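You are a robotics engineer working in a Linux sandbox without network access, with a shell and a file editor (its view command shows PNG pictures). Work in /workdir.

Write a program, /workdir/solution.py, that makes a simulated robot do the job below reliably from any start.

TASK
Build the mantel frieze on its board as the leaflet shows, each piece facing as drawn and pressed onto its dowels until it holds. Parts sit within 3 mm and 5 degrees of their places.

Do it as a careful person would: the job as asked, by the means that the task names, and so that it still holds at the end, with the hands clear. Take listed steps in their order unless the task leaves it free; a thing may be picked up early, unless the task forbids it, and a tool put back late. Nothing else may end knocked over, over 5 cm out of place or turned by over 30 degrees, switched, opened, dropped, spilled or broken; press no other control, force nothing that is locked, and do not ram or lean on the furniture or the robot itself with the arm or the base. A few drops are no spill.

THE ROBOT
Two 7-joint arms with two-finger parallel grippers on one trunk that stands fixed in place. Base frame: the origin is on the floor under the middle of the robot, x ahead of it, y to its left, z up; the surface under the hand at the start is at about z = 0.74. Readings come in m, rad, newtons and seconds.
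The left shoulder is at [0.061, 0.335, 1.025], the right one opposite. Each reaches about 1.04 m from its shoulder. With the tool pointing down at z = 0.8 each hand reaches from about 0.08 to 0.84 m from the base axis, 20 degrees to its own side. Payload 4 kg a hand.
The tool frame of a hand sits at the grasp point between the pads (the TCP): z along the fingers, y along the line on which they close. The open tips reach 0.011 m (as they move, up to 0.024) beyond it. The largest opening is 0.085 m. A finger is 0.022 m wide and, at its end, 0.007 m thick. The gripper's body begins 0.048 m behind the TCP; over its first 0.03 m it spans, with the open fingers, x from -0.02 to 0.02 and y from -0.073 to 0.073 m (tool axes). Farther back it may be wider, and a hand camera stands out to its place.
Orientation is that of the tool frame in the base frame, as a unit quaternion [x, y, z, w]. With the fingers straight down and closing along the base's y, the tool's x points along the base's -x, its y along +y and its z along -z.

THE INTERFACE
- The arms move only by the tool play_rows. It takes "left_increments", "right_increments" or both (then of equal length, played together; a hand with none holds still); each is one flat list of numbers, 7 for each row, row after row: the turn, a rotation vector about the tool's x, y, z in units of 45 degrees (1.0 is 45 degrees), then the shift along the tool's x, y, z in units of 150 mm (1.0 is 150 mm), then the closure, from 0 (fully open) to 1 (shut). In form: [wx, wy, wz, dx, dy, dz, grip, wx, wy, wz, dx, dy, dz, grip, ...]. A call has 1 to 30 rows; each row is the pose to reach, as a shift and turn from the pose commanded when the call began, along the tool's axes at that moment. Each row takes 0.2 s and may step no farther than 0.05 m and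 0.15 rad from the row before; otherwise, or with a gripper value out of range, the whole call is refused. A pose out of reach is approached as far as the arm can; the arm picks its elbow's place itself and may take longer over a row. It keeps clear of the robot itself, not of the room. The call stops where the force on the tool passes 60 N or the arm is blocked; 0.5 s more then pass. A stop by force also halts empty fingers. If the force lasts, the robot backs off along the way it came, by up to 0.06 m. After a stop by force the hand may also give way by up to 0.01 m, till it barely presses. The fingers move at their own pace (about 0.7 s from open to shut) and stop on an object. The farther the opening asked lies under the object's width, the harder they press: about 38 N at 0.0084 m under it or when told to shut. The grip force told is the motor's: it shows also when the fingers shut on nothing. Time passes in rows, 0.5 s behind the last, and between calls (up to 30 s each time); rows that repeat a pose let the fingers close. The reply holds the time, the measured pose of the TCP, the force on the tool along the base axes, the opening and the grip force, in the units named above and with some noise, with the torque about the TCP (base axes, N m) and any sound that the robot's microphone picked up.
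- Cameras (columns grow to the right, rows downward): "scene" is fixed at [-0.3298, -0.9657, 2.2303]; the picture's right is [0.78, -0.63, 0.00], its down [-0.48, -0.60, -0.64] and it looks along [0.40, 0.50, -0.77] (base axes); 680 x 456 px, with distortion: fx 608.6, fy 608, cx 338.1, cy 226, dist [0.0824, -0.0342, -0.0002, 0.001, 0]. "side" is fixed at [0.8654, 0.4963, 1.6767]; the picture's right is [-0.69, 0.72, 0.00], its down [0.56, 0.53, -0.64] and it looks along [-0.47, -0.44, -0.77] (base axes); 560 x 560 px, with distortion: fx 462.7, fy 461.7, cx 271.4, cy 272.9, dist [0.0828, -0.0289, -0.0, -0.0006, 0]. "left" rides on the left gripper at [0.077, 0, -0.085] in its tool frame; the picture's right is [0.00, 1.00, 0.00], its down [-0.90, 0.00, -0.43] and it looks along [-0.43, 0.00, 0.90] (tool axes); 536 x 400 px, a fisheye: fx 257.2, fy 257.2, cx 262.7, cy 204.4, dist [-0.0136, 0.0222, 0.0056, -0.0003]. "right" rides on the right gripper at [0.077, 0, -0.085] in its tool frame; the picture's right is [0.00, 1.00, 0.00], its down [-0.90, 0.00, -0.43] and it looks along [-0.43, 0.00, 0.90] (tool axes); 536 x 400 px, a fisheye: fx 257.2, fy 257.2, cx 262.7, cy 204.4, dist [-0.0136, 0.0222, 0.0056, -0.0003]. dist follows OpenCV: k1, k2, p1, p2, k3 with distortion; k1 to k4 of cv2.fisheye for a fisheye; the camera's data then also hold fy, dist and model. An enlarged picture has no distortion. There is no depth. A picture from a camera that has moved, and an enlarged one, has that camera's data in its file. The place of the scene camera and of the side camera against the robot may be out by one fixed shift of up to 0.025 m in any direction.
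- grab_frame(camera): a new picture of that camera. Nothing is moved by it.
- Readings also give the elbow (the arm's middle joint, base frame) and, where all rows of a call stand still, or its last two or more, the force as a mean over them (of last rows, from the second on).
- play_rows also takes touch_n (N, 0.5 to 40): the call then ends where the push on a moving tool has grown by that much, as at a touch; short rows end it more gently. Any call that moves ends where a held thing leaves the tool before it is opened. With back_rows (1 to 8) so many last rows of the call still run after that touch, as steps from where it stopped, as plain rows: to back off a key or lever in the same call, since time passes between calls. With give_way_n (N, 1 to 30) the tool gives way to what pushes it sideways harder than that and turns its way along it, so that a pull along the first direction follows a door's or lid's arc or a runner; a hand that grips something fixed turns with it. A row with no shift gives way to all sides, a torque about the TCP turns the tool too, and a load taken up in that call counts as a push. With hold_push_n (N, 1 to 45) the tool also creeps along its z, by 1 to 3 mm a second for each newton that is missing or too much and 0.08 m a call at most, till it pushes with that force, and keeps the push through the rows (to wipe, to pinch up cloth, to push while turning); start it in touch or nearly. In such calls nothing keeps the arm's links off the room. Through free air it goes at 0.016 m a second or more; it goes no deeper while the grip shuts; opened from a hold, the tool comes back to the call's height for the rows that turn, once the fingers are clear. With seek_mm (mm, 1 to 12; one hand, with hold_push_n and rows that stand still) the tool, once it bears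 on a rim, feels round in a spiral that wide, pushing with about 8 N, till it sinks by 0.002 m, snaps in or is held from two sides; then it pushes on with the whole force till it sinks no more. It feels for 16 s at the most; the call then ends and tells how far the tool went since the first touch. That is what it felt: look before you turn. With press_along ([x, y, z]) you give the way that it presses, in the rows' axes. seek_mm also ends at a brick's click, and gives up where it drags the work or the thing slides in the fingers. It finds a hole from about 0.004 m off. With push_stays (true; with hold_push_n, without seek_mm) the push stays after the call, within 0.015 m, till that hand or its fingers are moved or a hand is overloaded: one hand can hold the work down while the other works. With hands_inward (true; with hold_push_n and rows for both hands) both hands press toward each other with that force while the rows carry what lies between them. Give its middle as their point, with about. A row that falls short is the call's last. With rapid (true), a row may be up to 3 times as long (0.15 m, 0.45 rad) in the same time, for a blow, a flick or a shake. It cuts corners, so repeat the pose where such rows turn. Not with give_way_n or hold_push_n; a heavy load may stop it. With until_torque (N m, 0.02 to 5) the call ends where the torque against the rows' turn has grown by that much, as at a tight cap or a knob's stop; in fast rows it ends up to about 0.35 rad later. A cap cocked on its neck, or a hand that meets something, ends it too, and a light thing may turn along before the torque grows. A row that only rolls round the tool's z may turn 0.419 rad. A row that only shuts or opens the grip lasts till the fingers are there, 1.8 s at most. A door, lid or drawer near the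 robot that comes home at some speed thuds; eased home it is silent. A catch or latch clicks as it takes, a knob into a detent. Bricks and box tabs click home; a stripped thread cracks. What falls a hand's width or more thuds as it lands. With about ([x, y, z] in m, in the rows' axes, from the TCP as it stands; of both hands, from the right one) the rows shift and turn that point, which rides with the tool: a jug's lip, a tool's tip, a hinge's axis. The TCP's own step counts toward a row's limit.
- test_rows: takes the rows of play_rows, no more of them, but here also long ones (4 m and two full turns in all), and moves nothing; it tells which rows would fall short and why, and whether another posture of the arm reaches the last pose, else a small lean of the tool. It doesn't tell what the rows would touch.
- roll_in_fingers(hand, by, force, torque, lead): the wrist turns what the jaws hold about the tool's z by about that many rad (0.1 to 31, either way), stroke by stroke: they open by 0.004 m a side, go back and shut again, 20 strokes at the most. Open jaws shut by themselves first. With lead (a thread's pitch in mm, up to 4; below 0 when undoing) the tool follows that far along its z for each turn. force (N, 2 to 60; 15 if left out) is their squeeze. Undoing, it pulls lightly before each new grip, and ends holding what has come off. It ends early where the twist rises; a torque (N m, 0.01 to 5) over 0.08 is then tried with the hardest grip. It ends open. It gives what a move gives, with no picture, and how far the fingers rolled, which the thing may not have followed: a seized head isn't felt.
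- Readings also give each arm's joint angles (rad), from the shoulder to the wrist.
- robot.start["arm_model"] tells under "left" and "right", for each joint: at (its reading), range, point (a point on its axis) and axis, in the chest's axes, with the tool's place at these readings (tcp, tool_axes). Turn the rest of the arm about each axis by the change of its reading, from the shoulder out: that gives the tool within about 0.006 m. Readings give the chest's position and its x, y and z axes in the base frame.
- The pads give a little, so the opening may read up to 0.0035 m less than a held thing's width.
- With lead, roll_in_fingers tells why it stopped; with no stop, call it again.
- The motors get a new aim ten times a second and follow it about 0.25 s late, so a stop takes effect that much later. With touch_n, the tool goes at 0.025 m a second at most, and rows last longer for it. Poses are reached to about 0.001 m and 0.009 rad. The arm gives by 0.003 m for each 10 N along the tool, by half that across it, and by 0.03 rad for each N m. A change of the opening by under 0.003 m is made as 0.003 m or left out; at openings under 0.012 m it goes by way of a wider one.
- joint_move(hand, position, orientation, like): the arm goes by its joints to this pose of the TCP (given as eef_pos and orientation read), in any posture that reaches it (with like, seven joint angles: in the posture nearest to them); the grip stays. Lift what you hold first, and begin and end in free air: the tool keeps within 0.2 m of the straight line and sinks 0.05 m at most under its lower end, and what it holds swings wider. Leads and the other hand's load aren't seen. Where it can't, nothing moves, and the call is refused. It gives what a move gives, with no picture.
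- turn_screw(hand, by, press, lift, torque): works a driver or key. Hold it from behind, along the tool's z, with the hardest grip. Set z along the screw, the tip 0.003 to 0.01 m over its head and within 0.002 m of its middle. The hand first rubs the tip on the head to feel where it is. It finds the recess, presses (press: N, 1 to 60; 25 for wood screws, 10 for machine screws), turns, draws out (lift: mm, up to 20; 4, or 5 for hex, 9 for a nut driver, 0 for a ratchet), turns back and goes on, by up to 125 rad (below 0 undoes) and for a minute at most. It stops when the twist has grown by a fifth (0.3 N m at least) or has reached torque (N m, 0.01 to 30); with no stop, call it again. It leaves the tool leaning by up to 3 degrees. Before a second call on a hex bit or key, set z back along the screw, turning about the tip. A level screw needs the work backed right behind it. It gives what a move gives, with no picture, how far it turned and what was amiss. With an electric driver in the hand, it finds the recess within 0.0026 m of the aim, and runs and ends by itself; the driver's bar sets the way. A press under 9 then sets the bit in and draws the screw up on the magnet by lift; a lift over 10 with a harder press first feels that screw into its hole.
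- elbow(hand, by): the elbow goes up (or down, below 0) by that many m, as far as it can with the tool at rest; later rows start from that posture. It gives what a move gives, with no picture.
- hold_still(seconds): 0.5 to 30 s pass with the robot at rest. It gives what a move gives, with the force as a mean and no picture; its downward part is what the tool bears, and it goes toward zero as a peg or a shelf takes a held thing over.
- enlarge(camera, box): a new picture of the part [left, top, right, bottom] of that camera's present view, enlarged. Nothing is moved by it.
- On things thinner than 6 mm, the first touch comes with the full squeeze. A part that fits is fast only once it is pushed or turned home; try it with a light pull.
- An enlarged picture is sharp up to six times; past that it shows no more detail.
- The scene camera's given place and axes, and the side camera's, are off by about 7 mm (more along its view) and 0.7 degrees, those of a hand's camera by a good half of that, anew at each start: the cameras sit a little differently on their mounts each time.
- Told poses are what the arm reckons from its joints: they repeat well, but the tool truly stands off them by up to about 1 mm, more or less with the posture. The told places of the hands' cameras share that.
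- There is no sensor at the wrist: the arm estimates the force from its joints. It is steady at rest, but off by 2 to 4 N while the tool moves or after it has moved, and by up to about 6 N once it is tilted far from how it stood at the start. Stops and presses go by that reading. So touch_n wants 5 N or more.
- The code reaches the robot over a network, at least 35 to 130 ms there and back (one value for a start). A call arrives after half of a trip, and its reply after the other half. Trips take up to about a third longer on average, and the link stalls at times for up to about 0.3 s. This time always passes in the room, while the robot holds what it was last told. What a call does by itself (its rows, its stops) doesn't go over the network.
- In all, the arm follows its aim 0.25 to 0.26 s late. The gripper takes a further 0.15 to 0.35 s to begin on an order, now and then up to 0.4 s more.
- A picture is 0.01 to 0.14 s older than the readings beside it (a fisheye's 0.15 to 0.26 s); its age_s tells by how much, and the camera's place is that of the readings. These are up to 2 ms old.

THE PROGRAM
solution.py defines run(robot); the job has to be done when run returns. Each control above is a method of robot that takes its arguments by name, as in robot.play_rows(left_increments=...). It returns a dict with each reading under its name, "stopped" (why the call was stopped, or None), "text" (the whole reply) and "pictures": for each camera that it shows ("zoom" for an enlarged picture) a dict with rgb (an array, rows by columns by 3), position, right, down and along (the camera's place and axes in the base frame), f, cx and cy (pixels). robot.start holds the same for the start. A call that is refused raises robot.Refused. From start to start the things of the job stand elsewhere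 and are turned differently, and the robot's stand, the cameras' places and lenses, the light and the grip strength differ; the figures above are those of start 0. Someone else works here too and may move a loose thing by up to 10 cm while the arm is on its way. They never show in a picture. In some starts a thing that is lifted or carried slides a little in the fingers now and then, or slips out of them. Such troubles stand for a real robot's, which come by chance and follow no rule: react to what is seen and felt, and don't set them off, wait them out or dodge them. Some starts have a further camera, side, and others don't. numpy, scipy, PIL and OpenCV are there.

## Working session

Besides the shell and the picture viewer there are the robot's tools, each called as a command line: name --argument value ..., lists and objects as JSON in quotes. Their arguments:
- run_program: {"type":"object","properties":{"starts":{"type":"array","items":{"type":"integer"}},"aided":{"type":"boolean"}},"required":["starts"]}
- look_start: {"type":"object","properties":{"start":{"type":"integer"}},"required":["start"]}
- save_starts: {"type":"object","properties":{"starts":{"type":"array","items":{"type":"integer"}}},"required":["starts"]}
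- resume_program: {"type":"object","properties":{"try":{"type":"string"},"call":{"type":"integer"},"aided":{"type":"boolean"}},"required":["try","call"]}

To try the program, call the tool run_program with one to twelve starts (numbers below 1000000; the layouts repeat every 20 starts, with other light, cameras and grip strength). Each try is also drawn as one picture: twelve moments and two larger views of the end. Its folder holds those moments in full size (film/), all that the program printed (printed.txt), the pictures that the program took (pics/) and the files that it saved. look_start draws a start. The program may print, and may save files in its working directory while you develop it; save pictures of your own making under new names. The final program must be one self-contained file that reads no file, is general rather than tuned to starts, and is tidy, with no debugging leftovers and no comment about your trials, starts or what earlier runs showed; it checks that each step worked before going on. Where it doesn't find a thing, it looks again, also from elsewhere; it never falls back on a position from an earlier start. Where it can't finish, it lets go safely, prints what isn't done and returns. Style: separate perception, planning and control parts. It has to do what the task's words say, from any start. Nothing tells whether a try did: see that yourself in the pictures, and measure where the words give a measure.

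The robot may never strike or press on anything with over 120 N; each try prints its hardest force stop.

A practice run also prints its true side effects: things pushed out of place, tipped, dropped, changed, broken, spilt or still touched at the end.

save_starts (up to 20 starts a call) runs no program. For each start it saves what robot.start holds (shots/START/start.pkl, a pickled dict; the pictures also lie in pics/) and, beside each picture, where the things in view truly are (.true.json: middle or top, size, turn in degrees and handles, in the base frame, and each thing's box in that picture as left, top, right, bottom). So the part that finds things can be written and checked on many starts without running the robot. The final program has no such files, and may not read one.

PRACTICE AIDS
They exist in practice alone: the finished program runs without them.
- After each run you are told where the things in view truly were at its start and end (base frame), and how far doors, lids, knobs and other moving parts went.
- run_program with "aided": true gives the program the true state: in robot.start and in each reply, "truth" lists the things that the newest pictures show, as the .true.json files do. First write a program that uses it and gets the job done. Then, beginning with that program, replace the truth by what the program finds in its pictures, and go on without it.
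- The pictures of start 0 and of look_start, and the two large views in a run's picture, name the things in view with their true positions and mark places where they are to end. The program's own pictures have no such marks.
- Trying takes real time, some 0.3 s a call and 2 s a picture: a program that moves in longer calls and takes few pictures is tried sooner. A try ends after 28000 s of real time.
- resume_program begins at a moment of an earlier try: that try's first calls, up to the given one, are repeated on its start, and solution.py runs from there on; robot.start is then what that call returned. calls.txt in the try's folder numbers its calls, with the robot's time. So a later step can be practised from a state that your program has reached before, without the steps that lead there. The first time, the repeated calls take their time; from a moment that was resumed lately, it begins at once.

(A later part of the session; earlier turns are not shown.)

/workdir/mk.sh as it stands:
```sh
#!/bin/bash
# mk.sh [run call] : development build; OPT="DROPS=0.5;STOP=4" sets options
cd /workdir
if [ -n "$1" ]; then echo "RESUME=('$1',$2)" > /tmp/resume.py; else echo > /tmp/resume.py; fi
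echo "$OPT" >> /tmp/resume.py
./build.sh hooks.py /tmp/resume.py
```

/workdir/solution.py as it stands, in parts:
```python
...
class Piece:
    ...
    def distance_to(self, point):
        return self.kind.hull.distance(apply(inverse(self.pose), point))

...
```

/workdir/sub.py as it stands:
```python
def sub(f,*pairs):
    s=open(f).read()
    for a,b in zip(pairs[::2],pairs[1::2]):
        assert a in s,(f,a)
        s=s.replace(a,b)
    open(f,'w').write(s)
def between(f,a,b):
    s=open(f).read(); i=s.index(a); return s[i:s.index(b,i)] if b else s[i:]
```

```bash
cd /workdir && cat src/39_fallen.py; grep -h "SEARCH" runs/0[345]*/log.txt | grep -E " 5 \(" | grep -v None | cut -c1-170
```

```text
# ======================================================================================
# Perception, part 5: a piece that has fallen, and may lie on anything at any angle
# ======================================================================================

FOUND = 0.4         # share of a shape's edges that a picture has to bear out
SURE = 0.55         # the same, where nothing else speaks for the pose
LEANING = 4 * MM    # a piece may lean on what seems to be this near


class EdgeMap:
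    """The edges of one picture that the known scene does not explain, laid onto a level plane."""

    CELL = 1.5 * MM
    DIRECTIONS = 8
    CHANCE = 0.2        # what a wrong guess scores

    def __init__(self, view, scene, centre, radius):
        self.view = view
        self.grid, fine = (Grid(centre[:2] - radius, centre[:2] + radius, cell, centre[2])
                           for cell in (self.CELL, self.CELL / 3))
        colours = fine.lay(view, view.smooth)
        dy, dx = np.gradient(colours, axis=(0, 1))
        contrast = 2 * np.sqrt((dx ** 2 + dy ** 2).sum(2)) / (np.linalg.norm(colours, axis=2) + 60)
        along = 0.5 * np.arctan2(2 * (dx * dy).sum(2), (dx ** 2 - dy ** 2).sum(2)) + np.pi / 2
        wood = grown(fine.lay(view, view.warmth) > 0.36, 2)
        unclear = self._known(scene, fine.shape) | ~fine.seen(view, scene.stand_blockers())
        fresh = wood & ~np.take_along_axis(unclear, self._layer(along)[None], 0)[0]
        strength, layers = (np.clip((contrast - 0.03) / 0.07, 0, 1) * fresh).astype(np.float32), []
        self.edges = strength[::3, ::3]
        for angle, mask in zip(np.arange(self.DIRECTIONS) * np.pi / self.DIRECTIONS, unclear):
            layer = np.where(mask, self.CHANCE, strength * np.cos(along - angle) ** 8).astype(np.float32)
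            layer = cv2.GaussianBlur(cv2.dilate(layer, np.ones((4, 4), np.uint8)), (0, 0), 1.5)
            layers.append(layer[::3, ::3] - self.CHANCE)
        self.layers = np.array(layers)

    def _known(self, scene, size):
        """For each direction, the fine cells near such an edge of the board, a dowel or a known piece."""
        known = np.zeros((self.DIRECTIONS, *size), np.uint8)
        bodies = ([(piece.kind.shape, piece.pose) for piece in scene.pieces]
                  + [(BOARD_OUTLINE, scene.board @ shift(z=level)) for level in (0, FENCE_LEVEL * MM)])
        for shape, place in bodies:
            cells, angles = self._trace(shape, place)
            column, row = np.clip((3 * cells).round().astype(int), 0, min(size) - 1).T
            for error in (-9 * DEG, 9 * DEG):
                known[self._layer(angles + error), row, column] = 1
        dowels = np.zeros(size, np.uint8)
        for x, y, radius in DOWELS:
            rings = [ring(circle(radius, 8) + (x, y), 2, z) for z in (0, DOWEL_HEIGHT)]
            points = apply(scene.board, np.vstack(rings))
            if self.view.shows(points, 0, scene.blockers(scene.placed)).any():
                fill(dowels, 3 * self._cells(points))
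        return np.array([grown(layer | dowels, 4) for layer in known])

    def _cells(self, points):
        rays = points - self.view.eye
        level = self.view.eye + rays * (self.grid.height - self.view.eye[2]) / rays[..., 2:]
        return (level[..., :2] - self.grid.low) / self.CELL

    def _layer(self, angles):
        return np.round(angles / np.pi * self.DIRECTIONS).astype(int) % self.DIRECTIONS

    def _trace(self, shape, place):
        """The cells that the shape's visible edges fall on, and their directions there."""
        points, directions = shape.visible_edges(apply(inverse(place), self.view.eye))
        cells = self._cells(apply(place, points))
        run = self._cells(apply(place, points + directions * MM)) - cells
        return cells, np.arctan2(run[:, 1], run[:, 0])

    def scores(self, shape, place, heights, slack):
        """How well the edges suit the shape, raised by each height and moved by up to slack cells."""
        cells, angles = self._trace(shape, place)
        raised = place[:3, 3] + np.outer(heights, EZ)
        parallax = np.round(self._cells(raised) - self._cells(place[:3, 3])).astype(int)
        reach = slack + np.abs(parallax).max()
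        column, row = np.clip(cells.round().astype(int) - reach, 0, len(self.edges) - 2 * reach - 1).T
        windows = sliding_window_view(self.layers, (2 * reach + 1,) * 2, (1, 2))
        total = windows[self._layer(angles), row, column].sum(0)
        column, row = (parallax + reach - slack).T
        return sliding_window_view(total, (2 * slack + 1,) * 2)[row, column] / np.sqrt(len(cells) + 1)


def along_fresh_edge(scene, view, strip):
    """The strip, laid along the longest straight edge that the scene does not explain; or None."""
    seen = EdgeMap(view, scene, np.r_[strip.middle[:2], scene.table_height + 0.025], 0.36)
    strong = np.uint8((seen.edges > 0.4) & (scene.inside_table(seen.grid.points) > 0.012))
    lines = cv2.HoughLinesP(strong, 1, 0.3 * DEG, 70, None, 0.2 / seen.CELL, 0.05 / seen.CELL)
    columns, rows = np.reshape([] if lines is None else lines, (-1, 2, 2)).astype(int).transpose(2, 0, 1)
    edges = [ends for ends in seen.grid.points[rows, columns]
             if all(other.distance_to(ends).max() > 0.02 for other in scene.pieces)]
    if not edges:
        return None
    start, end = max(edges, key=lambda ends: np.linalg.norm(ends[1] - ends[0]))
    along, half = unit(end - start), strip.kind.high[1]
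    middle = start + along * np.clip((strip.middle - start) @ along, (end - start) @ along - half, half)
    lying = shift(*middle) @ turn(EZ, np.arctan2(-along[0], along[1]))
    return Piece(strip.kind, lying @ shift(*-strip.kind.middle))


def tumbled_attitudes(kind, outward):
    """Every way that a piece may lie, in groups that differ only a little in yaw or slope."""
    slopes = np.array([0, 7, -7] if kind.is_long else [0]) * DEG
    if kind.is_long:
        rolls = range(-170, 181, 10) if kind is not BAND else range(-80, 91, 10)
        downs = [-turn(EY, roll * DEG)[:3, 2] for roll in rolls]
        ways = (90, -90)[:3 - len(kind.symmetries)]
        groups = np.arctan2(outward[1], outward[0]) + np.add.outer(ways, np.arange(-36, 37, 3)) * DEG
    else:
        steps = np.arange(200)
        z, angles = 1 - (2 * steps + 1) / 200, steps * np.pi * (3 - np.sqrt(5)) % (2 * np.pi)
        downs = np.c_[np.sqrt(1 - z ** 2) * np.cos(angles), np.sqrt(1 - z ** 2) * np.sin(angles), z]
        downs = [*downs[angles < 2 * np.pi / len(kind.symmetries)], -EZ, EZ]
        groups = np.arange(0, 360, 12).reshape(-1, 2) * DEG
    return [[turn(EZ, yaw) @ turn(EX, slope) @ tipped_onto(down) for yaw in yaws for slope in slopes]
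            for down in downs for yaws in groups]


def gap_round(scene, piece):
    """The least distance, up to a centimetre, from the piece to the other things on the table."""
    body = Boxes([(np.eye(4), piece.kind.boxes)])
    return body.gaps(piece.pose[None], scene.obstacles(without=piece), 0.01)[0]


def off_rest(scene, piece):
    """How far the piece's corners are from where they would be if it lay flat on the table."""
    corners, flat = piece.kind.hull.corners, piece.kind.settled(piece.pose, scene.table_height)
    return np.abs(apply(flat, corners) - apply(piece.pose, corners)).max()


def is_possible(scene, piece):
    """Whether the piece lies flat or leans on something, and keeps out of all other things."""
    points, others = np.vstack([piece.outline_points(), piece.middle]), scene.near(piece, 0.08)
    solids = [(other.pose, solid) for other in others for solid in other.kind.shape.solids]
    solids += [(scene.board, Convex(box_corners(*box))) for box in (BOARD_BOX, *FENCE_BOXES)]
    intrusion = -min(solid.distance(apply(inverse(place), points)).min() for place, solid in solids)
    return (points[:, 2].min() > scene.table_height - 3 * MM and intrusion < 2.5 * MM
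            and all(other.distance_to(piece.middle) > 0 for other in others)
            and (off_rest(scene, piece) < 5 * MM or gap_round(scene, piece) < LEANING))


def fit_freely(scene, views, piece, error, about):
    """Fit a piece that need not lie level; its turns are taken about the given point."""
    scale = min(np.linalg.norm(view.eye - about) / view.f for view in views)
    reach = int(np.clip(1.3 * error / scale, 4, 26))
    return fit_shape(views, piece.kind.shape, piece.pose, [error] * 3 + [error / 0.025] * 3,
                     [r for r in (reach, reach, 2 * reach // 3, reach // 3) if r > 3] + [3, 3], shift(*about),
                     scene.blockers(scene.near(piece, 0.08)), 400)


def likely_poses(maps, kind, centre, outward, slack):
    """Poses that suit the edges near the centre, the best first, each with the point that was laid there:
    the middle of a small piece, or the outer end of a strip."""
    highest, guesses = 57 if kind is CORNICE else 41, []
    heights = maps[0].grid.height - centre[2] + np.arange(-20, highest, 4) * MM
    points = {end: kind.middle + kind.is_long * 0.19 * end * EY for end in (1, -1)}
    shapes = {end: kind.shape.thinned(point, 0.07, 260) for end, point in points.items()}
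    for group in tumbled_attitudes(kind, outward):
        end = 1 if group[0][:3, 1] @ outward > 0 else -1
        totals = np.array([sum(each.scores(shapes[end], shift(*centre) @ attitude, heights, slack)
                               for each in maps) for attitude in group])
        best, level, row, column = np.unravel_index(totals.argmax(), totals.shape)
        point = centre + ((column - slack) * EdgeMap.CELL, (row - slack) * EdgeMap.CELL, heights[level])
        guesses.append((totals.max(), shift(*point) @ group[best] @ shift(*-points[end]), point))
    return [guess[1:] for guess in sorted(guesses, key=lambda guess: -guess[0])]


def strip_merit(views, kind, fit):
    """How well the pictures bear out the fit of a strip, above all at its end face."""
    slides = np.array(list(itertools.product(np.arange(-3, 4) * 0.5 * MM, repeat=3)))
    return np.mean([match_end_face(view, kind, fit.pose, slides)[0] for view in views]) + 0.3 * fit.support


def search_window(scene, maps, kind, centre, outward):
    """The best fit of a piece of this kind near the centre, or None."""
    slacks, count, spacing = ((50, 18), 30, 5 * DEG) if kind.is_long else ((22, 10), 25, 20 * DEG)
    for slack in slacks:
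        guesses = likely_poses(maps, kind, centre, outward, slack)
        centre = np.median([point for _, point in guesses[:7]], 0)
    views, fits = [each.view for each in maps], []
    for _ in range(min(count, len(guesses))):
        place, point = guesses[0]
        guesses = [guess for guess in guesses if turn_between(place, guess[0]) > spacing] or guesses
        fit = fit_freely(scene, views, Piece(kind, place), 4 * MM, point)
        piece = Piece(kind, fit.pose)
        if off_rest(scene, piece) < 12 * MM:
            flat = fit_on_table(views, kind, kind.settled(fit.pose, scene.table_height),
                                scene.blockers(scene.near(piece, 0.08)), 2 * MM)
            fit = flat if flat.support > 0.93 * fit.support else fit
        if is_possible(scene, Piece(kind, fit.pose)):
            fits.append(fit)
    return max(fits, key=lambda fit: strip_merit(views, kind, fit) if kind.is_long else fit.evidence,
               default=None)


def find_fallen(scene, views, kind, point, outward):
    """A piece of this kind, in any pose near the point (for a strip: its outer end), or None."""
    centre = np.r_[point[:2], scene.table_height + 0.025]
    maps = [EdgeMap(view, scene, centre, 0.24) for view in views]
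    places = maps[0].grid.points
    distance = np.linalg.norm(places - centre, axis=2)
    busy = cv2.GaussianBlur(sum(each.edges for each in maps), (0, 0), 10) * (distance < 0.14)
    for _ in range(1 if kind.is_long else 3):
        spot = centre if kind.is_long else places.reshape(-1, 3)[busy.argmax()]
        fit = search_window(scene, maps, kind, spot, outward)
        if fit and fit.support > SURE and fit.evidence > 0.2 * kind.is_long:
            return Piece(kind, fit.pose, fit.evidence)
        busy[np.linalg.norm(places - spot, axis=2) < 0.04] = 0
    return None


[619 1179s 884] SEARCH [615, 617, 619] 5 (0.54, -0.266, 0.74) (0.0, 1.0, 0.0) -> tall1(0.517,-0.258,-132) 0.19
[704 1304s 996] SEARCH [700, 702, 704] 5 (0.691, -0.212, 0.808) (0.0, 1.0, 0.0) -> tall1(0.637,-0.161,-168) 0.21
[725 1462s 1172] SEARCH [721, 723, 725] 5 (0.788, -0.267, 0.817) (0.0, 1.0, 0.0) -> tall1(0.809,-0.264,172) 0.20
[706 1394s 1184] SEARCH [702, 704, 706] 5 (0.609, 0.171, 0.776) (0.0, 1.0, 0.0) -> tall1(0.654,0.060,0) 0.04 ASKEW z0.778 up[-0.99  0.02  0.1 ]
```

```bash
cd /workdir && grep -n "def distance_to" -A6 src/*.py && python3 - <<'E'
from sub import *
sub('src/39_fallen.py',
'''            and all(other.distance_to(piece.middle) > 0 for other in others)
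''','''            and all(min(other.distance_to(piece.middle), piece.distance_to(other.middle)) > 0
                    for other in others)
''')
E
OPT="PATIENCE=16" ./mk.sh; tail -2 solution.py
```

```text
src/25_scene.py:19:    def distance_to(self, point):
src/25_scene.py-20-        return self.kind.hull.distance(apply(inverse(self.pose), point))
src/25_scene.py-21-
src/25_scene.py-22-    def outline_points(self):
src/25_scene.py-23-        return apply(self.pose, self.kind.shape.edges[::25, :3])
src/25_scene.py-24-
src/25_scene.py-25-    def blockers(self, margin=0.5 * MM):

PATIENCE=16
```

run_program --starts '[139,140,141,142,143,144,145,146,147,148,149,150]'

```text
start 139: the program ran to its end; ended at 1529 s after 805 calls; force stops 0; side effects: none; picture: runs/053_start139/film.png
truly, at the start (base frame, m): grooved block middle [0.331, 0.515, 0.748], turned -38.0 degrees; grooved block middle [0.416, 0.393, 0.748], turned 171.0 degrees; grooved block middle [0.624, 0.59, 0.748], turned 12.0 degrees; grooved block middle [0.584, 0.423, 0.748], turned 90.0 degrees; round rosette middle [0.306, 0.389, 0.747], turned 109.0 degrees; round rosette middle [0.462, 0.604, 0.747], turned 1.0 degrees; round rosette middle [0.732, 0.389, 0.747], turned 85.0 degrees; dark flat band middle [0.304, 0.11, 0.751], turned -90.0 degrees; toothed strip middle [0.505, -0.407, 0.748], turned 42.0 degrees; toothed strip middle [0.38, -0.211, 0.748], turned -70.0 degrees; toothed strip middle [0.615, -0.323, 0.748], turned -157.0 degrees; toothed strip middle [0.419, -0.345, 0.748], turned 47.0 degrees; rounded moulding middle [0.366, 0.1, 0.753], turned -90.0 degrees; tall block middle [0.31, -0.18, 0.747], turned -101.0 degrees; tall block middle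 [0.494, -0.21, 0.747], turned 179.0 degrees; tall block middle [0.692, -0.409, 0.747], turned 88.0 degrees
truly, at the end (base frame, m): grooved block middle [0.552, -0.081, 0.767], turned -90.0 degrees; grooved block middle [0.552, 0.279, 0.767], turned -90.0 degrees; grooved block middle [0.552, 0.159, 0.767], turned -90.0 degrees; grooved block middle [0.552, 0.039, 0.767], turned -90.0 degrees; round rosette middle [0.552, 0.219, 0.765], turned 144.0 degrees; round rosette middle [0.552, -0.021, 0.765], turned -55.0 degrees; round rosette middle [0.552, 0.099, 0.765], turned 54.0 degrees; dark flat band middle [0.509, 0.099, 0.769], turned -90.0 degrees; toothed strip middle [0.49, 0.159, 0.766], turned -90.0 degrees; toothed strip middle [0.49, -0.081, 0.766], turned -90.0 degrees; toothed strip middle [0.49, 0.279, 0.766], turned -90.0 degrees; toothed strip middle [0.49, 0.039, 0.766], turned -90.0 degrees; rounded moulding middle [0.596, 0.099, 0.771], turned -90.0 degrees; tall block middle [0.611, 0.039, 0.775], turned -90.0 degrees; tall block middle [0.611, -0.081, 0.775], turned 90.0 degrees; tall block middle [0.611, 0.159, 0.775], turned -90.0 degrees
1154s END 18 hold; ['4324041', (86, 'grooved block is not where it was'), (401, 'toothed strip slipped out'), (674, 'redo 0'), 'OK'] slides [437, 767] stuck [671]

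start 140: the program ran to its end; ended at 1330 s after 713 calls; force stops 0; side effects: none; picture: runs/053_start140/film.png
truly, at the start (base frame, m): grooved block middle [0.431, 0.452, 0.748], turned 136.0 degrees; grooved block middle [0.504, 0.3, 0.748], turned -140.0 degrees; grooved block middle [0.604, 0.337, 0.748], turned 129.0 degrees; grooved block middle [0.641, 0.247, 0.748], turned 71.0 degrees; round rosette middle [0.4, 0.275, 0.747], turned -64.0 degrees; round rosette middle [0.327, 0.229, 0.747], turned 8.0 degrees; round rosette middle [0.354, 0.353, 0.747], turned -95.0 degrees; dark flat band middle [0.314, -0.102, 0.751], turned -86.0 degrees; toothed strip middle [0.403, -0.549, 0.748], turned -167.0 degrees; toothed strip middle [0.606, -0.428, 0.748], turned 157.0 degrees; toothed strip middle [0.514, -0.381, 0.748], turned 69.0 degrees; toothed strip middle [0.509, -0.468, 0.748], turned 102.0 degrees; rounded moulding middle [0.364, -0.044, 0.753], turned -89.0 degrees; tall block middle [0.71, -0.381, 0.747], turned 68.0 degrees; tall block middle [0.415, -0.344, 0.747], turned 162.0 degrees; tall block middle [0.403, -0.448, 0.747], turned -140.0 degrees
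truly, at the end (base frame, m): grooved block middle [0.552, -0.23, 0.767], turned -90.0 degrees; grooved block middle [0.552, 0.01, 0.767], turned -90.0 degrees; grooved block middle [0.552, 0.13, 0.767], turned -90.0 degrees; grooved block middle [0.552, -0.11, 0.767], turned -90.0 degrees; round rosette middle [0.552, 0.07, 0.765], turned -63.0 degrees; round rosette middle [0.552, -0.17, 0.765], turned -25.0 degrees; round rosette middle [0.552, -0.05, 0.765], turned -127.0 degrees; dark flat band middle [0.509, -0.051, 0.769], turned -90.0 degrees; toothed strip middle [0.49, -0.231, 0.766], turned -90.0 degrees; toothed strip middle [0.49, -0.111, 0.766], turned -90.0 degrees; toothed strip middle [0.49, 0.129, 0.766], turned -90.0 degrees; toothed strip middle [0.49, 0.009, 0.766], turned -90.0 degrees; rounded moulding middle [0.596, -0.05, 0.771], turned -90.0 degrees; tall block middle [0.611, -0.23, 0.775], turned 90.0 degrees; tall block middle [0.611, 0.01, 0.775], turned -90.0 degrees; tall block middle [0.611, 0.13, 0.775], turned -90.0 degrees
1027s END 18 hold; ['4314141', 'OK'] slides [] stuck [493, 539, 649]

start 141: the program ran to its end; ended at 1351 s after 736 calls; force stops 0; side effects: none; picture: runs/053_start141/film.png
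truly, at the start (base frame, m): grooved block middle [0.501, 0.645, 0.748], turned -91.0 degrees; grooved block middle [0.55, 0.392, 0.748], turned -90.0 degrees; grooved block middle [0.738, 0.544, 0.748], turned 102.0 degrees; grooved block middle [0.745, 0.384, 0.748], turned -132.0 degrees; round rosette middle [0.409, 0.365, 0.747], turned 1.0 degrees; round rosette middle [0.654, 0.441, 0.747], turned -125.0 degrees; round rosette middle [0.6, 0.576, 0.747], turned 9.0 degrees; dark flat band middle [0.36, 0.075, 0.751], turned -89.0 degrees; toothed strip middle [0.581, -0.319, 0.748], turned 64.0 degrees; toothed strip middle [0.7, -0.191, 0.748], turned -123.0 degrees; toothed strip middle [0.427, -0.397, 0.748], turned -28.0 degrees; toothed strip middle [0.631, -0.171, 0.748], turned 6.0 degrees; rounded moulding middle [0.408, 0.08, 0.753], turned -91.0 degrees; tall block middle [0.574, -0.157, 0.747], turned -105.0 degrees; tall block middle [0.511, -0.21, 0.747], turned 176.0 degrees; tall block middle [0.503, -0.365, 0.747], turned 48.0 degrees
truly, at the end (base frame, m): grooved block middle [0.602, -0.081, 0.767], turned -90.0 degrees; grooved block middle [0.602, 0.279, 0.767], turned -90.0 degrees; grooved block middle [0.602, 0.039, 0.767], turned -90.0 degrees; grooved block middle [0.602, 0.159, 0.767], turned -90.0 degrees; round rosette middle [0.602, -0.021, 0.765], turned 5.0 degrees; round rosette middle [0.602, 0.219, 0.765], turned -151.0 degrees; round rosette middle [0.602, 0.099, 0.765], turned -16.0 degrees; dark flat band middle [0.559, 0.099, 0.769], turned -90.0 degrees; toothed strip middle [0.54, 0.159, 0.766], turned -90.0 degrees; toothed strip middle [0.54, 0.039, 0.766], turned -90.0 degrees; toothed strip middle [0.54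, 0.279, 0.766], turned -90.0 degrees; toothed strip middle [0.54, -0.081, 0.766], turned -90.0 degrees; rounded moulding middle [0.646, 0.099, 0.771], turned -90.0 degrees; tall block middle [0.661, -0.08, 0.775], turned -90.0 degrees; tall block middle [0.661, 0.04, 0.775], turned -90.0 degrees; tall block middle [0.661, 0.28, 0.775], turned 90.0 degrees
1049s END 18 hold; ['4324041', (181, 'fingers did not close on rosette as they should'), (342, 'redo -0'), (571, 'redo -0'), 'OK'] slides [204] stuck [305, 339, 413, 568]

start 142: the program ran to its end; ended at 1647 s after 886 calls; force stops 0; side effects: none; picture: runs/053_start142/film.png
truly, at the start (base frame, m): grooved block middle [0.692, 0.363, 0.748], turned -139.0 degrees; grooved block middle [0.546, 0.347, 0.748], turned -10.0 degrees; grooved block middle [0.453, 0.288, 0.748], turned -7.0 degrees; grooved block middle [0.642, 0.472, 0.748], turned 165.0 degrees; round rosette middle [0.373, 0.219, 0.747], turned 49.0 degrees; round rosette middle [0.391, 0.413, 0.747], turned 83.0 degrees; round rosette middle [0.634, 0.225, 0.747], turned 132.0 degrees; dark flat band middle [0.323, -0.085, 0.751], turned -91.0 degrees; toothed strip middle [0.625, -0.543, 0.748], turned -124.0 degrees; toothed strip middle [0.356, -0.415, 0.748], turned 88.0 degrees; toothed strip middle [0.314, -0.432, 0.748], turned 88.0 degrees; toothed strip middle [0.741, -0.343, 0.748], turned 142.0 degrees; rounded moulding middle [0.366, -0.05, 0.753], turned -90.0 degrees; tall block middle [0.497, -0.477, 0.747], turned 38.0 degrees; tall block middle [0.424, -0.366, 0.747], turned 152.0 degrees; tall block middle [0.394, -0.493, 0.747], turned 76.0 degrees
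truly, at the end (base frame, m): grooved block middle [0.552, 0.129, 0.767], turned -90.0 degrees; grooved block middle [0.552, 0.009, 0.767], turned -90.0 degrees; grooved block middle [0.552, -0.111, 0.767], turned -90.0 degrees; grooved block middle [0.552, -0.231, 0.767], turned -90.0 degrees; round rosette middle [0.552, -0.171, 0.765], turned 16.0 degrees; round rosette middle [0.552, 0.069, 0.765], turned 54.0 degrees; round rosette middle [0.552, -0.051, 0.765], turned 106.0 degrees; dark flat band middle [0.509, -0.051, 0.769], turned -90.0 degrees; toothed strip middle [0.49, -0.231, 0.766], turned -90.0 degrees; toothed strip middle [0.49, 0.009, 0.766], turned -90.0 degrees; toothed strip middle [0.49, -0.111, 0.766], turned -90.0 degrees; toothed strip middle [0.49, 0.129, 0.766], turned -90.0 degrees; rounded moulding middle [0.596, -0.051, 0.771], turned -90.0 degrees; tall block middle [0.611, -0.111, 0.775], turned 90.0 degrees; tall block middle [0.611, 0.009, 0.775], turned -90.0 degrees; tall block middle [0.611, 0.129, 0.775], turned 90.0 degrees
1225s END 18 hold; ['4314141', (57, 'grooved block is not where it was'), (305, 'redo 0'), (315, 'redo 0'), (328, 'redo 0'), (341, 'redo 0'), (341, 'dark band does not go onto its dowels'), (419, 'redo -1'), (590, 'redo 0'), (771, 'tall block slipped out'), 'OK'] slides [291, 571, 729] stuck [416, 510, 585, 596, 810]

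start 143: the program ran to its end; ended at 1483 s after 771 calls; force stops 0; side effects: none; picture: runs/053_start143/film.png
truly, at the start (base frame, m): grooved block middle [0.594, 0.531, 0.748], turned 18.0 degrees; grooved block middle [0.371, 0.387, 0.748], turned 169.0 degrees; grooved block middle [0.487, 0.384, 0.748], turned -69.0 degrees; grooved block middle [0.704, 0.41, 0.748], turned -107.0 degrees; round rosette middle [0.291, 0.392, 0.747], turned -36.0 degrees; round rosette middle [0.438, 0.586, 0.747], turned 177.0 degrees; round rosette middle [0.358, 0.517, 0.747], turned 130.0 degrees; dark flat band middle [0.26, 0.061, 0.751], turned -90.0 degrees; toothed strip middle [0.632, -0.22, 0.748], turned -41.0 degrees; toothed strip middle [0.244, -0.187, 0.748], turned 179.0 degrees; toothed strip middle [0.264, -0.293, 0.748], turned -177.0 degrees; toothed strip middle [0.557, -0.407, 0.748], turned 96.0 degrees; rounded moulding middle [0.302, 0.026, 0.753], turned -90.0 degrees; tall block middle [0.442, -0.279, 0.747], turned -125.0 degrees; tall block middle [0.351, -0.276, 0.747], turned 174.0 degrees; tall block middle [0.348, -0.361, 0.747], turned 138.0 degrees
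truly, at the end (base frame, m): grooved block middle [0.502, -0.13, 0.767], turned -90.0 degrees; grooved block middle [0.502, 0.11, 0.767], turned -90.0 degrees; grooved block middle [0.502, 0.23, 0.767], turned -90.0 degrees; grooved block middle [0.502, -0.01, 0.767], turned -90.0 degrees; round rosette middle [0.502, -0.07, 0.765], turned -45.0 degrees; round rosette middle [0.502, 0.05, 0.765], turned 125.0 degrees; round rosette middle [0.502, 0.17, 0.765], turned 99.0 degrees; dark flat band middle [0.459, 0.05, 0.769], turned -90.0 degrees; toothed strip middle [0.44, -0.13, 0.766], turned -90.0 degrees; toothed strip middle [0.44, 0.23, 0.766], turned -90.0 degrees; toothed strip middle [0.44, 0.11, 0.766], turned -90.0 degrees; toothed strip middle [0.44, -0.01, 0.766], turned -90.0 degrees; rounded moulding middle [0.546, 0.05, 0.771], turned -90.0 degrees; tall block middle [0.561, -0.13, 0.775], turned -90.0 degrees; tall block middle [0.561, 0.11, 0.775], turned -90.0 degrees; tall block middle [0.561, -0.01, 0.775], turned -90.0 degrees
1144s END 18 hold; ['4314141', (117, 'grooved block slipped out'), (201, 'fingers did not close on rosette as they should'), (363, 'redo -0'), (706, 'cornice slipped in fingers'), (707, 'cornice slipped out'), 'OK'] slides [415] stuck [360, 366, 391, 450, 589]

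start 144: the program ran to its end; ended at 1393 s after 743 calls; force stops 0; side effects: none; picture: runs/053_start144/film.png
truly, at the start (base frame, m): grooved block middle [0.343, 0.519, 0.748], turned 97.0 degrees; grooved block middle [0.445, 0.338, 0.748], turned -151.0 degrees; grooved block middle [0.463, 0.498, 0.748], turned 151.0 degrees; grooved block middle [0.689, 0.288, 0.748], turned -66.0 degrees; round rosette middle [0.332, 0.282, 0.747], turned 106.0 degrees; round rosette middle [0.559, 0.33, 0.747], turned 1.0 degrees; round rosette middle [0.634, 0.453, 0.747], turned -140.0 degrees; dark flat band middle [0.306, 0.012, 0.751], turned -87.0 degrees; toothed strip middle [0.386, -0.387, 0.748], turned 137.0 degrees; toothed strip middle [0.566, -0.321, 0.748], turned 69.0 degrees; toothed strip middle [0.366, -0.501, 0.748], turned -167.0 degrees; toothed strip middle [0.667, -0.296, 0.748], turned -27.0 degrees; rounded moulding middle [0.363, -0.001, 0.753], turned -90.0 degrees; tall block middle [0.481, -0.356, 0.747], turned -144.0 degrees; tall block middle [0.356, -0.306, 0.747], turned 105.0 degrees; tall block middle [0.573, -0.447, 0.747], turned 60.0 degrees
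truly, at the end (base frame, m): grooved block middle [0.552, -0.06, 0.767], turned -90.0 degrees; grooved block middle [0.552, 0.18, 0.767], turned -90.0 degrees; grooved block middle [0.552, 0.06, 0.767], turned -90.0 degrees; grooved block middle [0.552, -0.18, 0.767], turned -90.0 degrees; round rosette middle [0.552, -0.12, 0.765], turned 77.0 degrees; round rosette middle [0.552, 0.0, 0.765], turned -43.0 degrees; round rosette middle [0.552, 0.12, 0.765], turned -166.0 degrees; dark flat band middle [0.509, 0.0, 0.769], turned -90.0 degrees; toothed strip middle [0.49, 0.18, 0.766], turned -90.0 degrees; toothed strip middle [0.49, -0.06, 0.766], turned -90.0 degrees; toothed strip middle [0.49, 0.06, 0.766], turned -90.0 degrees; toothed strip middle [0.49, -0.18, 0.766], turned -90.0 degrees; rounded moulding middle [0.596, 0.0, 0.771], turned -90.0 degrees; tall block middle [0.611, 0.06, 0.775], turned -90.0 degrees; tall block middle [0.611, 0.18, 0.775], turned 90.0 degrees; tall block middle [0.611, -0.18, 0.775], turned -90.0 degrees
1033s END 18 hold; ['4314141', (186, 'rosette does not lie in fingers as it should'), 'OK'] slides [306] stuck [71, 214, 242, 436, 479]

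start 145: the program ran to its end; ended at 1649 s after 848 calls; force stops 0; side effects: none; picture: runs/053_start145/film.png
truly, at the start (base frame, m): grooved block middle [0.747, 0.282, 0.748], turned -104.0 degrees; grooved block middle [0.397, 0.438, 0.748], turned 137.0 degrees; grooved block middle [0.44, 0.294, 0.748], turned -109.0 degrees; grooved block middle [0.547, 0.474, 0.748], turned 141.0 degrees; round rosette middle [0.283, 0.28, 0.747], turned -55.0 degrees; round rosette middle [0.3, 0.365, 0.747], turned 135.0 degrees; round rosette middle [0.707, 0.4, 0.747], turned 140.0 degrees; dark flat band middle [0.332, -0.018, 0.751], turned -90.0 degrees; toothed strip middle [0.375, -0.262, 0.748], turned 103.0 degrees; toothed strip middle [0.509, -0.332, 0.748], turned -89.0 degrees; toothed strip middle [0.562, -0.365, 0.748], turned 167.0 degrees; toothed strip middle [0.414, -0.497, 0.748], turned -168.0 degrees; rounded moulding middle [0.366, 0.0, 0.753], turned -90.0 degrees; tall block middle [0.489, -0.474, 0.747], turned -69.0 degrees; tall block middle [0.334, -0.336, 0.747], turned 133.0 degrees; tall block middle [0.718, -0.4, 0.747], turned 177.0 degrees
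truly, at the end (base frame, m): grooved block middle [0.552, -0.18, 0.767], turned -90.0 degrees; grooved block middle [0.552, 0.06, 0.767], turned -90.0 degrees; grooved block middle [0.552, 0.18, 0.767], turned -90.0 degrees; grooved block middle [0.552, -0.06, 0.767], turned -90.0 degrees; round rosette middle [0.552, -0.12, 0.765], turned -81.0 degrees; round rosette middle [0.552, 0.0, 0.765], turned 104.0 degrees; round rosette middle [0.552, 0.12, 0.765], turned 111.0 degrees; dark flat band middle [0.509, 0.0, 0.769], turned -90.0 degrees; toothed strip middle [0.49, 0.18, 0.766], turned -90.0 degrees; toothed strip middle [0.49, -0.18, 0.766], turned -90.0 degrees; toothed strip middle [0.49, 0.06, 0.766], turned -90.0 degrees; toothed strip middle [0.49, -0.06, 0.766], turned -90.0 degrees; rounded moulding middle [0.595, 0.0, 0.771], turned -90.0 degrees; tall block middle [0.611, -0.18, 0.775], turned -90.0 degrees; tall block middle [0.611, -0.06, 0.775], turned -90.0 degrees; tall block middle [0.611, 0.18, 0.775], turned 90.0 degrees
1224s END 18 hold; ['4314141', (414, 'toothed strip slipped out'), (469, 'cornice slipped out'), (563, 'redo -0'), (603, 'tall block slipped out'), 'OK'] slides [496, 744, 804] stuck [331, 560, 750]

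start 146: the program ran to its end; ended at 1482 s after 787 calls; force stops 0; side effects: none; picture: runs/053_start146/film.png
truly, at the start (base frame, m): grooved block middle [0.528, 0.33, 0.748], turned -139.0 degrees; grooved block middle [0.648, 0.505, 0.748], turned 135.0 degrees; grooved block middle [0.809, 0.377, 0.748], turned -166.0 degrees; grooved block middle [0.705, 0.317, 0.748], turned 173.0 degrees; round rosette middle [0.619, 0.293, 0.747], turned -11.0 degrees; round rosette middle [0.811, 0.468, 0.747], turned 114.0 degrees; round rosette middle [0.547, 0.467, 0.747], turned -111.0 degrees; dark flat band middle [0.454, 0.006, 0.751], turned -93.0 degrees; toothed strip middle [0.507, -0.426, 0.748], turned -173.0 degrees; toothed strip middle [0.876, -0.381, 0.748], turned -19.0 degrees; toothed strip middle [0.699, -0.305, 0.748], turned 57.0 degrees; toothed strip middle [0.478, -0.381, 0.748], turned -169.0 degrees; rounded moulding middle [0.503, 0.021, 0.753], turned -91.0 degrees; tall block middle [0.619, -0.394, 0.747], turned 152.0 degrees; tall block middle [0.832, -0.287, 0.747], turned -102.0 degrees; tall block middle [0.495, -0.313, 0.747], turned -9.0 degrees
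truly, at the end (base frame, m): grooved block middle [0.702, 0.18, 0.767], turned -90.0 degrees; grooved block middle [0.702, -0.18, 0.767], turned -90.0 degrees; grooved block middle [0.702, -0.06, 0.767], turned -90.0 degrees; grooved block middle [0.702, 0.06, 0.767], turned -90.0 degrees; round rosette middle [0.702, 0.0, 0.765], turned -37.0 degrees; round rosette middle [0.702, -0.12, 0.765], turned 58.0 degrees; round rosette middle [0.702, 0.12, 0.765], turned -136.0 degrees; dark flat band middle [0.659, -0.001, 0.769], turned -90.0 degrees; toothed strip middle [0.64, -0.181, 0.766], turned -90.0 degrees; toothed strip middle [0.64, 0.179, 0.766], turned -90.0 degrees; toothed strip middle [0.64, 0.059, 0.766], turned -90.0 degrees; toothed strip middle [0.64, -0.061, 0.766], turned -90.0 degrees; rounded moulding middle [0.745, 0.0, 0.771], turned -90.0 degrees; tall block middle [0.761, -0.06, 0.775], turned -90.0 degrees; tall block middle [0.761, 0.06, 0.775], turned -90.0 degrees; tall block middle [0.761, -0.18, 0.775], turned -90.0 degrees
1094s END 18 hold; ['4324041', (417, 'redo -0'), 'OK'] slides [494] stuck [177, 414, 560, 606, 661]

start 147: the program ran to its end; ended at 1322 s after 730 calls; force stops 0; side effects: none; picture: runs/053_start147/film.png
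truly, at the start (base frame, m): grooved block middle [0.484, 0.317, 0.748], turned 136.0 degrees; grooved block middle [0.624, 0.32, 0.748], turned 17.0 degrees; grooved block middle [0.572, 0.432, 0.748], turned -154.0 degrees; grooved block middle [0.286, 0.494, 0.748], turned 154.0 degrees; round rosette middle [0.286, 0.344, 0.747], turned 163.0 degrees; round rosette middle [0.401, 0.451, 0.747], turned 132.0 degrees; round rosette middle [0.398, 0.343, 0.747], turned -77.0 degrees; dark flat band middle [0.261, -0.025, 0.751], turned -90.0 degrees; toothed strip middle [0.421, -0.437, 0.748], turned 19.0 degrees; toothed strip middle [0.479, -0.296, 0.748], turned 22.0 degrees; toothed strip middle [0.572, -0.419, 0.748], turned 15.0 degrees; toothed strip middle [0.407, -0.297, 0.748], turned -118.0 degrees; rounded moulding middle [0.314, -0.032, 0.753], turned -90.0 degrees; tall block middle [0.34, -0.342, 0.747], turned -103.0 degrees; tall block middle [0.714, -0.309, 0.747], turned -19.0 degrees; tall block middle [0.589, -0.29, 0.747], turned -6.0 degrees
truly, at the end (base frame, m): grooved block middle [0.502, 0.18, 0.767], turned -90.0 degrees; grooved block middle [0.502, -0.18, 0.767], turned -90.0 degrees; grooved block middle [0.502, 0.06, 0.767], turned -90.0 degrees; grooved block middle [0.502, -0.06, 0.767], turned -90.0 degrees; round rosette middle [0.502, 0.0, 0.765], turned 134.0 degrees; round rosette middle [0.502, 0.12, 0.765], turned 104.0 degrees; round rosette middle [0.502, -0.12, 0.765], turned -104.0 degrees; dark flat band middle [0.459, 0.0, 0.769], turned -90.0 degrees; toothed strip middle [0.44, -0.06, 0.766], turned -90.0 degrees; toothed strip middle [0.44, -0.18, 0.766], turned -90.0 degrees; toothed strip middle [0.44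, 0.06, 0.766], turned -90.0 degrees; toothed strip middle [0.44, 0.18, 0.766], turned -90.0 degrees; rounded moulding middle [0.546, 0.0, 0.771], turned -90.0 degrees; tall block middle [0.561, 0.06, 0.775], turned -90.0 degrees; tall block middle [0.561, -0.18, 0.775], turned -90.0 degrees; tall block middle [0.561, -0.06, 0.775], turned -90.0 degrees
1070s END 18 hold; ['4314141', 'OK'] slides [510, 556, 591, 651] stuck [259, 339, 369, 613]

start 148: the program ran to its end; ended at 1427 s after 759 calls; force stops 0; side effects: none; picture: runs/053_start148/film.png
truly, at the start (base frame, m): grooved block middle [0.595, 0.401, 0.748], turned -24.0 degrees; grooved block middle [0.429, 0.41, 0.748], turned -48.0 degrees; grooved block middle [0.65, 0.495, 0.748], turned 106.0 degrees; grooved block middle [0.709, 0.393, 0.748], turned -57.0 degrees; round rosette middle [0.484, 0.613, 0.747], turned -94.0 degrees; round rosette middle [0.408, 0.598, 0.747], turned 118.0 degrees; round rosette middle [0.754, 0.612, 0.747], turned 84.0 degrees; dark flat band middle [0.422, 0.104, 0.751], turned -91.0 degrees; toothed strip middle [0.494, -0.249, 0.748], turned -139.0 degrees; toothed strip middle [0.426, -0.301, 0.748], turned 177.0 degrees; toothed strip middle [0.523, -0.339, 0.748], turned 139.0 degrees; toothed strip middle [0.689, -0.213, 0.748], turned -145.0 degrees; rounded moulding middle [0.464, 0.102, 0.753], turned -92.0 degrees; tall block middle [0.614, -0.343, 0.747], turned 3.0 degrees; tall block middle [0.867, -0.101, 0.747], turned 167.0 degrees; tall block middle [0.559, -0.178, 0.747], turned -72.0 degrees
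truly, at the end (base frame, m): grooved block middle [0.652, 0.039, 0.767], turned -90.0 degrees; grooved block middle [0.652, -0.081, 0.767], turned -90.0 degrees; grooved block middle [0.652, 0.159, 0.767], turned -90.0 degrees; grooved block middle [0.652, 0.279, 0.767], turned -90.0 degrees; round rosette middle [0.652, 0.099, 0.765], turned -124.0 degrees; round rosette middle [0.652, 0.219, 0.765], turned 89.0 degrees; round rosette middle [0.651, -0.021, 0.765], turned -6.0 degrees; dark flat band middle [0.609, 0.099, 0.769], turned -90.0 degrees; toothed strip middle [0.59, 0.039, 0.766], turned -90.0 degrees; toothed strip middle [0.59, -0.081, 0.766], turned -90.0 degrees; toothed strip middle [0.59, 0.159, 0.766], turned -90.0 degrees; toothed strip middle [0.59, 0.279, 0.766], turned -90.0 degrees; rounded moulding middle [0.695, 0.099, 0.771], turned -90.0 degrees; tall block middle [0.711, 0.039, 0.775], turned -90.0 degrees; tall block middle [0.711, 0.159, 0.775], turned -90.0 degrees; tall block middle [0.711, -0.081, 0.775], turned 90.0 degrees
1056s END 18 hold; ['4324041', (390, 'redo 0'), (398, 'redo -0'), (406, 'redo -0'), 'OK'] slides [] stuck [387, 395, 403, 409, 537, 631, 695]

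start 149: the program ran to its end; ended at 1499 s after 796 calls; force stops 0; side effects: none; picture: runs/053_start149/film.png
truly, at the start (base frame, m): grooved block middle [0.595, 0.34, 0.748], turned 112.0 degrees; grooved block middle [0.583, 0.433, 0.748], turned 143.0 degrees; grooved block middle [0.413, 0.421, 0.748], turned -8.0 degrees; grooved block middle [0.689, 0.473, 0.748], turned -14.0 degrees; round rosette middle [0.333, 0.374, 0.747], turned -123.0 degrees; round rosette middle [0.438, 0.547, 0.747], turned 95.0 degrees; round rosette middle [0.333, 0.551, 0.747], turned 125.0 degrees; dark flat band middle [0.329, 0.05, 0.751], turned -88.0 degrees; toothed strip middle [0.404, -0.35, 0.748], turned 116.0 degrees; toothed strip middle [0.62, -0.365, 0.748], turned -88.0 degrees; toothed strip middle [0.505, -0.342, 0.748], turned 119.0 degrees; toothed strip middle [0.306, -0.304, 0.748], turned 22.0 degrees; rounded moulding middle [0.378, 0.066, 0.753], turned -90.0 degrees; tall block middle [0.444, -0.248, 0.747], turned -90.0 degrees; tall block middle [0.636, -0.264, 0.747], turned 90.0 degrees; tall block middle [0.351, -0.23, 0.747], turned 72.0 degrees
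truly, at the end (base frame, m): grooved block middle [0.552, -0.13, 0.767], turned -90.0 degrees; grooved block middle [0.552, 0.23, 0.767], turned -90.0 degrees; grooved block middle [0.552, 0.11, 0.767], turned -90.0 degrees; grooved block middle [0.552, -0.01, 0.767], turned -90.0 degrees; round rosette middle [0.552, 0.05, 0.765], turned 180.0 degrees; round rosette middle [0.552, 0.17, 0.765], turned 68.0 degrees; round rosette middle [0.552, -0.07, 0.765], turned 68.0 degrees; dark flat band middle [0.509, 0.05, 0.769], turned -90.0 degrees; toothed strip middle [0.49, 0.11, 0.766], turned -90.0 degrees; toothed strip middle [0.49, 0.23, 0.766], turned -90.0 degrees; toothed strip middle [0.49, -0.01, 0.766], turned -90.0 degrees; toothed strip middle [0.49, -0.13, 0.766], turned -90.0 degrees; rounded moulding middle [0.596, 0.05, 0.771], turned -90.0 degrees; tall block middle [0.611, 0.23, 0.775], turned -90.0 degrees; tall block middle [0.611, -0.13, 0.775], turned -90.0 degrees; tall block middle [0.611, -0.01, 0.775], turned -90.0 degrees
1117s END 18 hold; ['4314141', (418, 'redo -0'), (670, 'redo -0'), 'OK'] slides [521, 643] stuck [415, 667]

start 150: the program ran to its end; ended at 1708 s after 906 calls; force stops 0; side effects: none; picture: runs/053_start150/film.png
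truly, at the start (base frame, m): grooved block middle [0.798, 0.355, 0.748], turned 97.0 degrees; grooved block middle [0.462, 0.475, 0.748], turned -83.0 degrees; grooved block middle [0.601, 0.29, 0.748], turned -65.0 degrees; grooved block middle [0.735, 0.253, 0.748], turned 56.0 degrees; round rosette middle [0.473, 0.255, 0.747], turned -31.0 degrees; round rosette middle [0.495, 0.367, 0.747], turned 47.0 degrees; round rosette middle [0.65, 0.458, 0.747], turned -85.0 degrees; dark flat band middle [0.41, -0.04, 0.751], turned -88.0 degrees; toothed strip middle [0.835, -0.316, 0.748], turned 95.0 degrees; toothed strip middle [0.663, -0.459, 0.748], turned 174.0 degrees; toothed strip middle [0.439, -0.363, 0.748], turned 88.0 degrees; toothed strip middle [0.501, -0.455, 0.748], turned 127.0 degrees; rounded moulding middle [0.456, -0.103, 0.753], turned -91.0 degrees; tall block middle [0.668, -0.385, 0.747], turned -3.0 degrees; tall block middle [0.516, -0.322, 0.747], turned -44.0 degrees; tall block middle [0.58, -0.411, 0.747], turned 133.0 degrees
truly, at the end (base frame, m): grooved block middle [0.652, -0.11, 0.767], turned -90.0 degrees; grooved block middle [0.651, -0.23, 0.767], turned -90.0 degrees; grooved block middle [0.652, 0.01, 0.767], turned -90.0 degrees; grooved block middle [0.652, 0.13, 0.767], turned -90.0 degrees; round rosette middle [0.652, -0.05, 0.765], turned -57.0 degrees; round rosette middle [0.652, 0.07, 0.765], turned 20.0 degrees; round rosette middle [0.652, -0.17, 0.765], turned -115.0 degrees; dark flat band middle [0.609, -0.05, 0.769], turned -90.0 degrees; toothed strip middle [0.59, 0.13, 0.766], turned -90.0 degrees; toothed strip middle [0.59, -0.23, 0.766], turned -90.0 degrees; toothed strip middle [0.59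, 0.01, 0.766], turned -90.0 degrees; toothed strip middle [0.59, -0.11, 0.766], turned -90.0 degrees; rounded moulding middle [0.695, -0.05, 0.771], turned -90.0 degrees; tall block middle [0.711, 0.01, 0.775], turned -90.0 degrees; tall block middle [0.711, -0.23, 0.775], turned 90.0 degrees; tall block middle [0.711, -0.11, 0.775], turned 90.0 degrees
1251s END 18 hold; ['4324041', (469, 'rounded moulding slipped out'), (549, 'tall block slipped out'), (625, 'tall block slipped out'), (692, 'tall block slipped out'), (792, 'tall block slipped out'), 'OK'] slides [398, 863] stuck [452, 603, 664]
```

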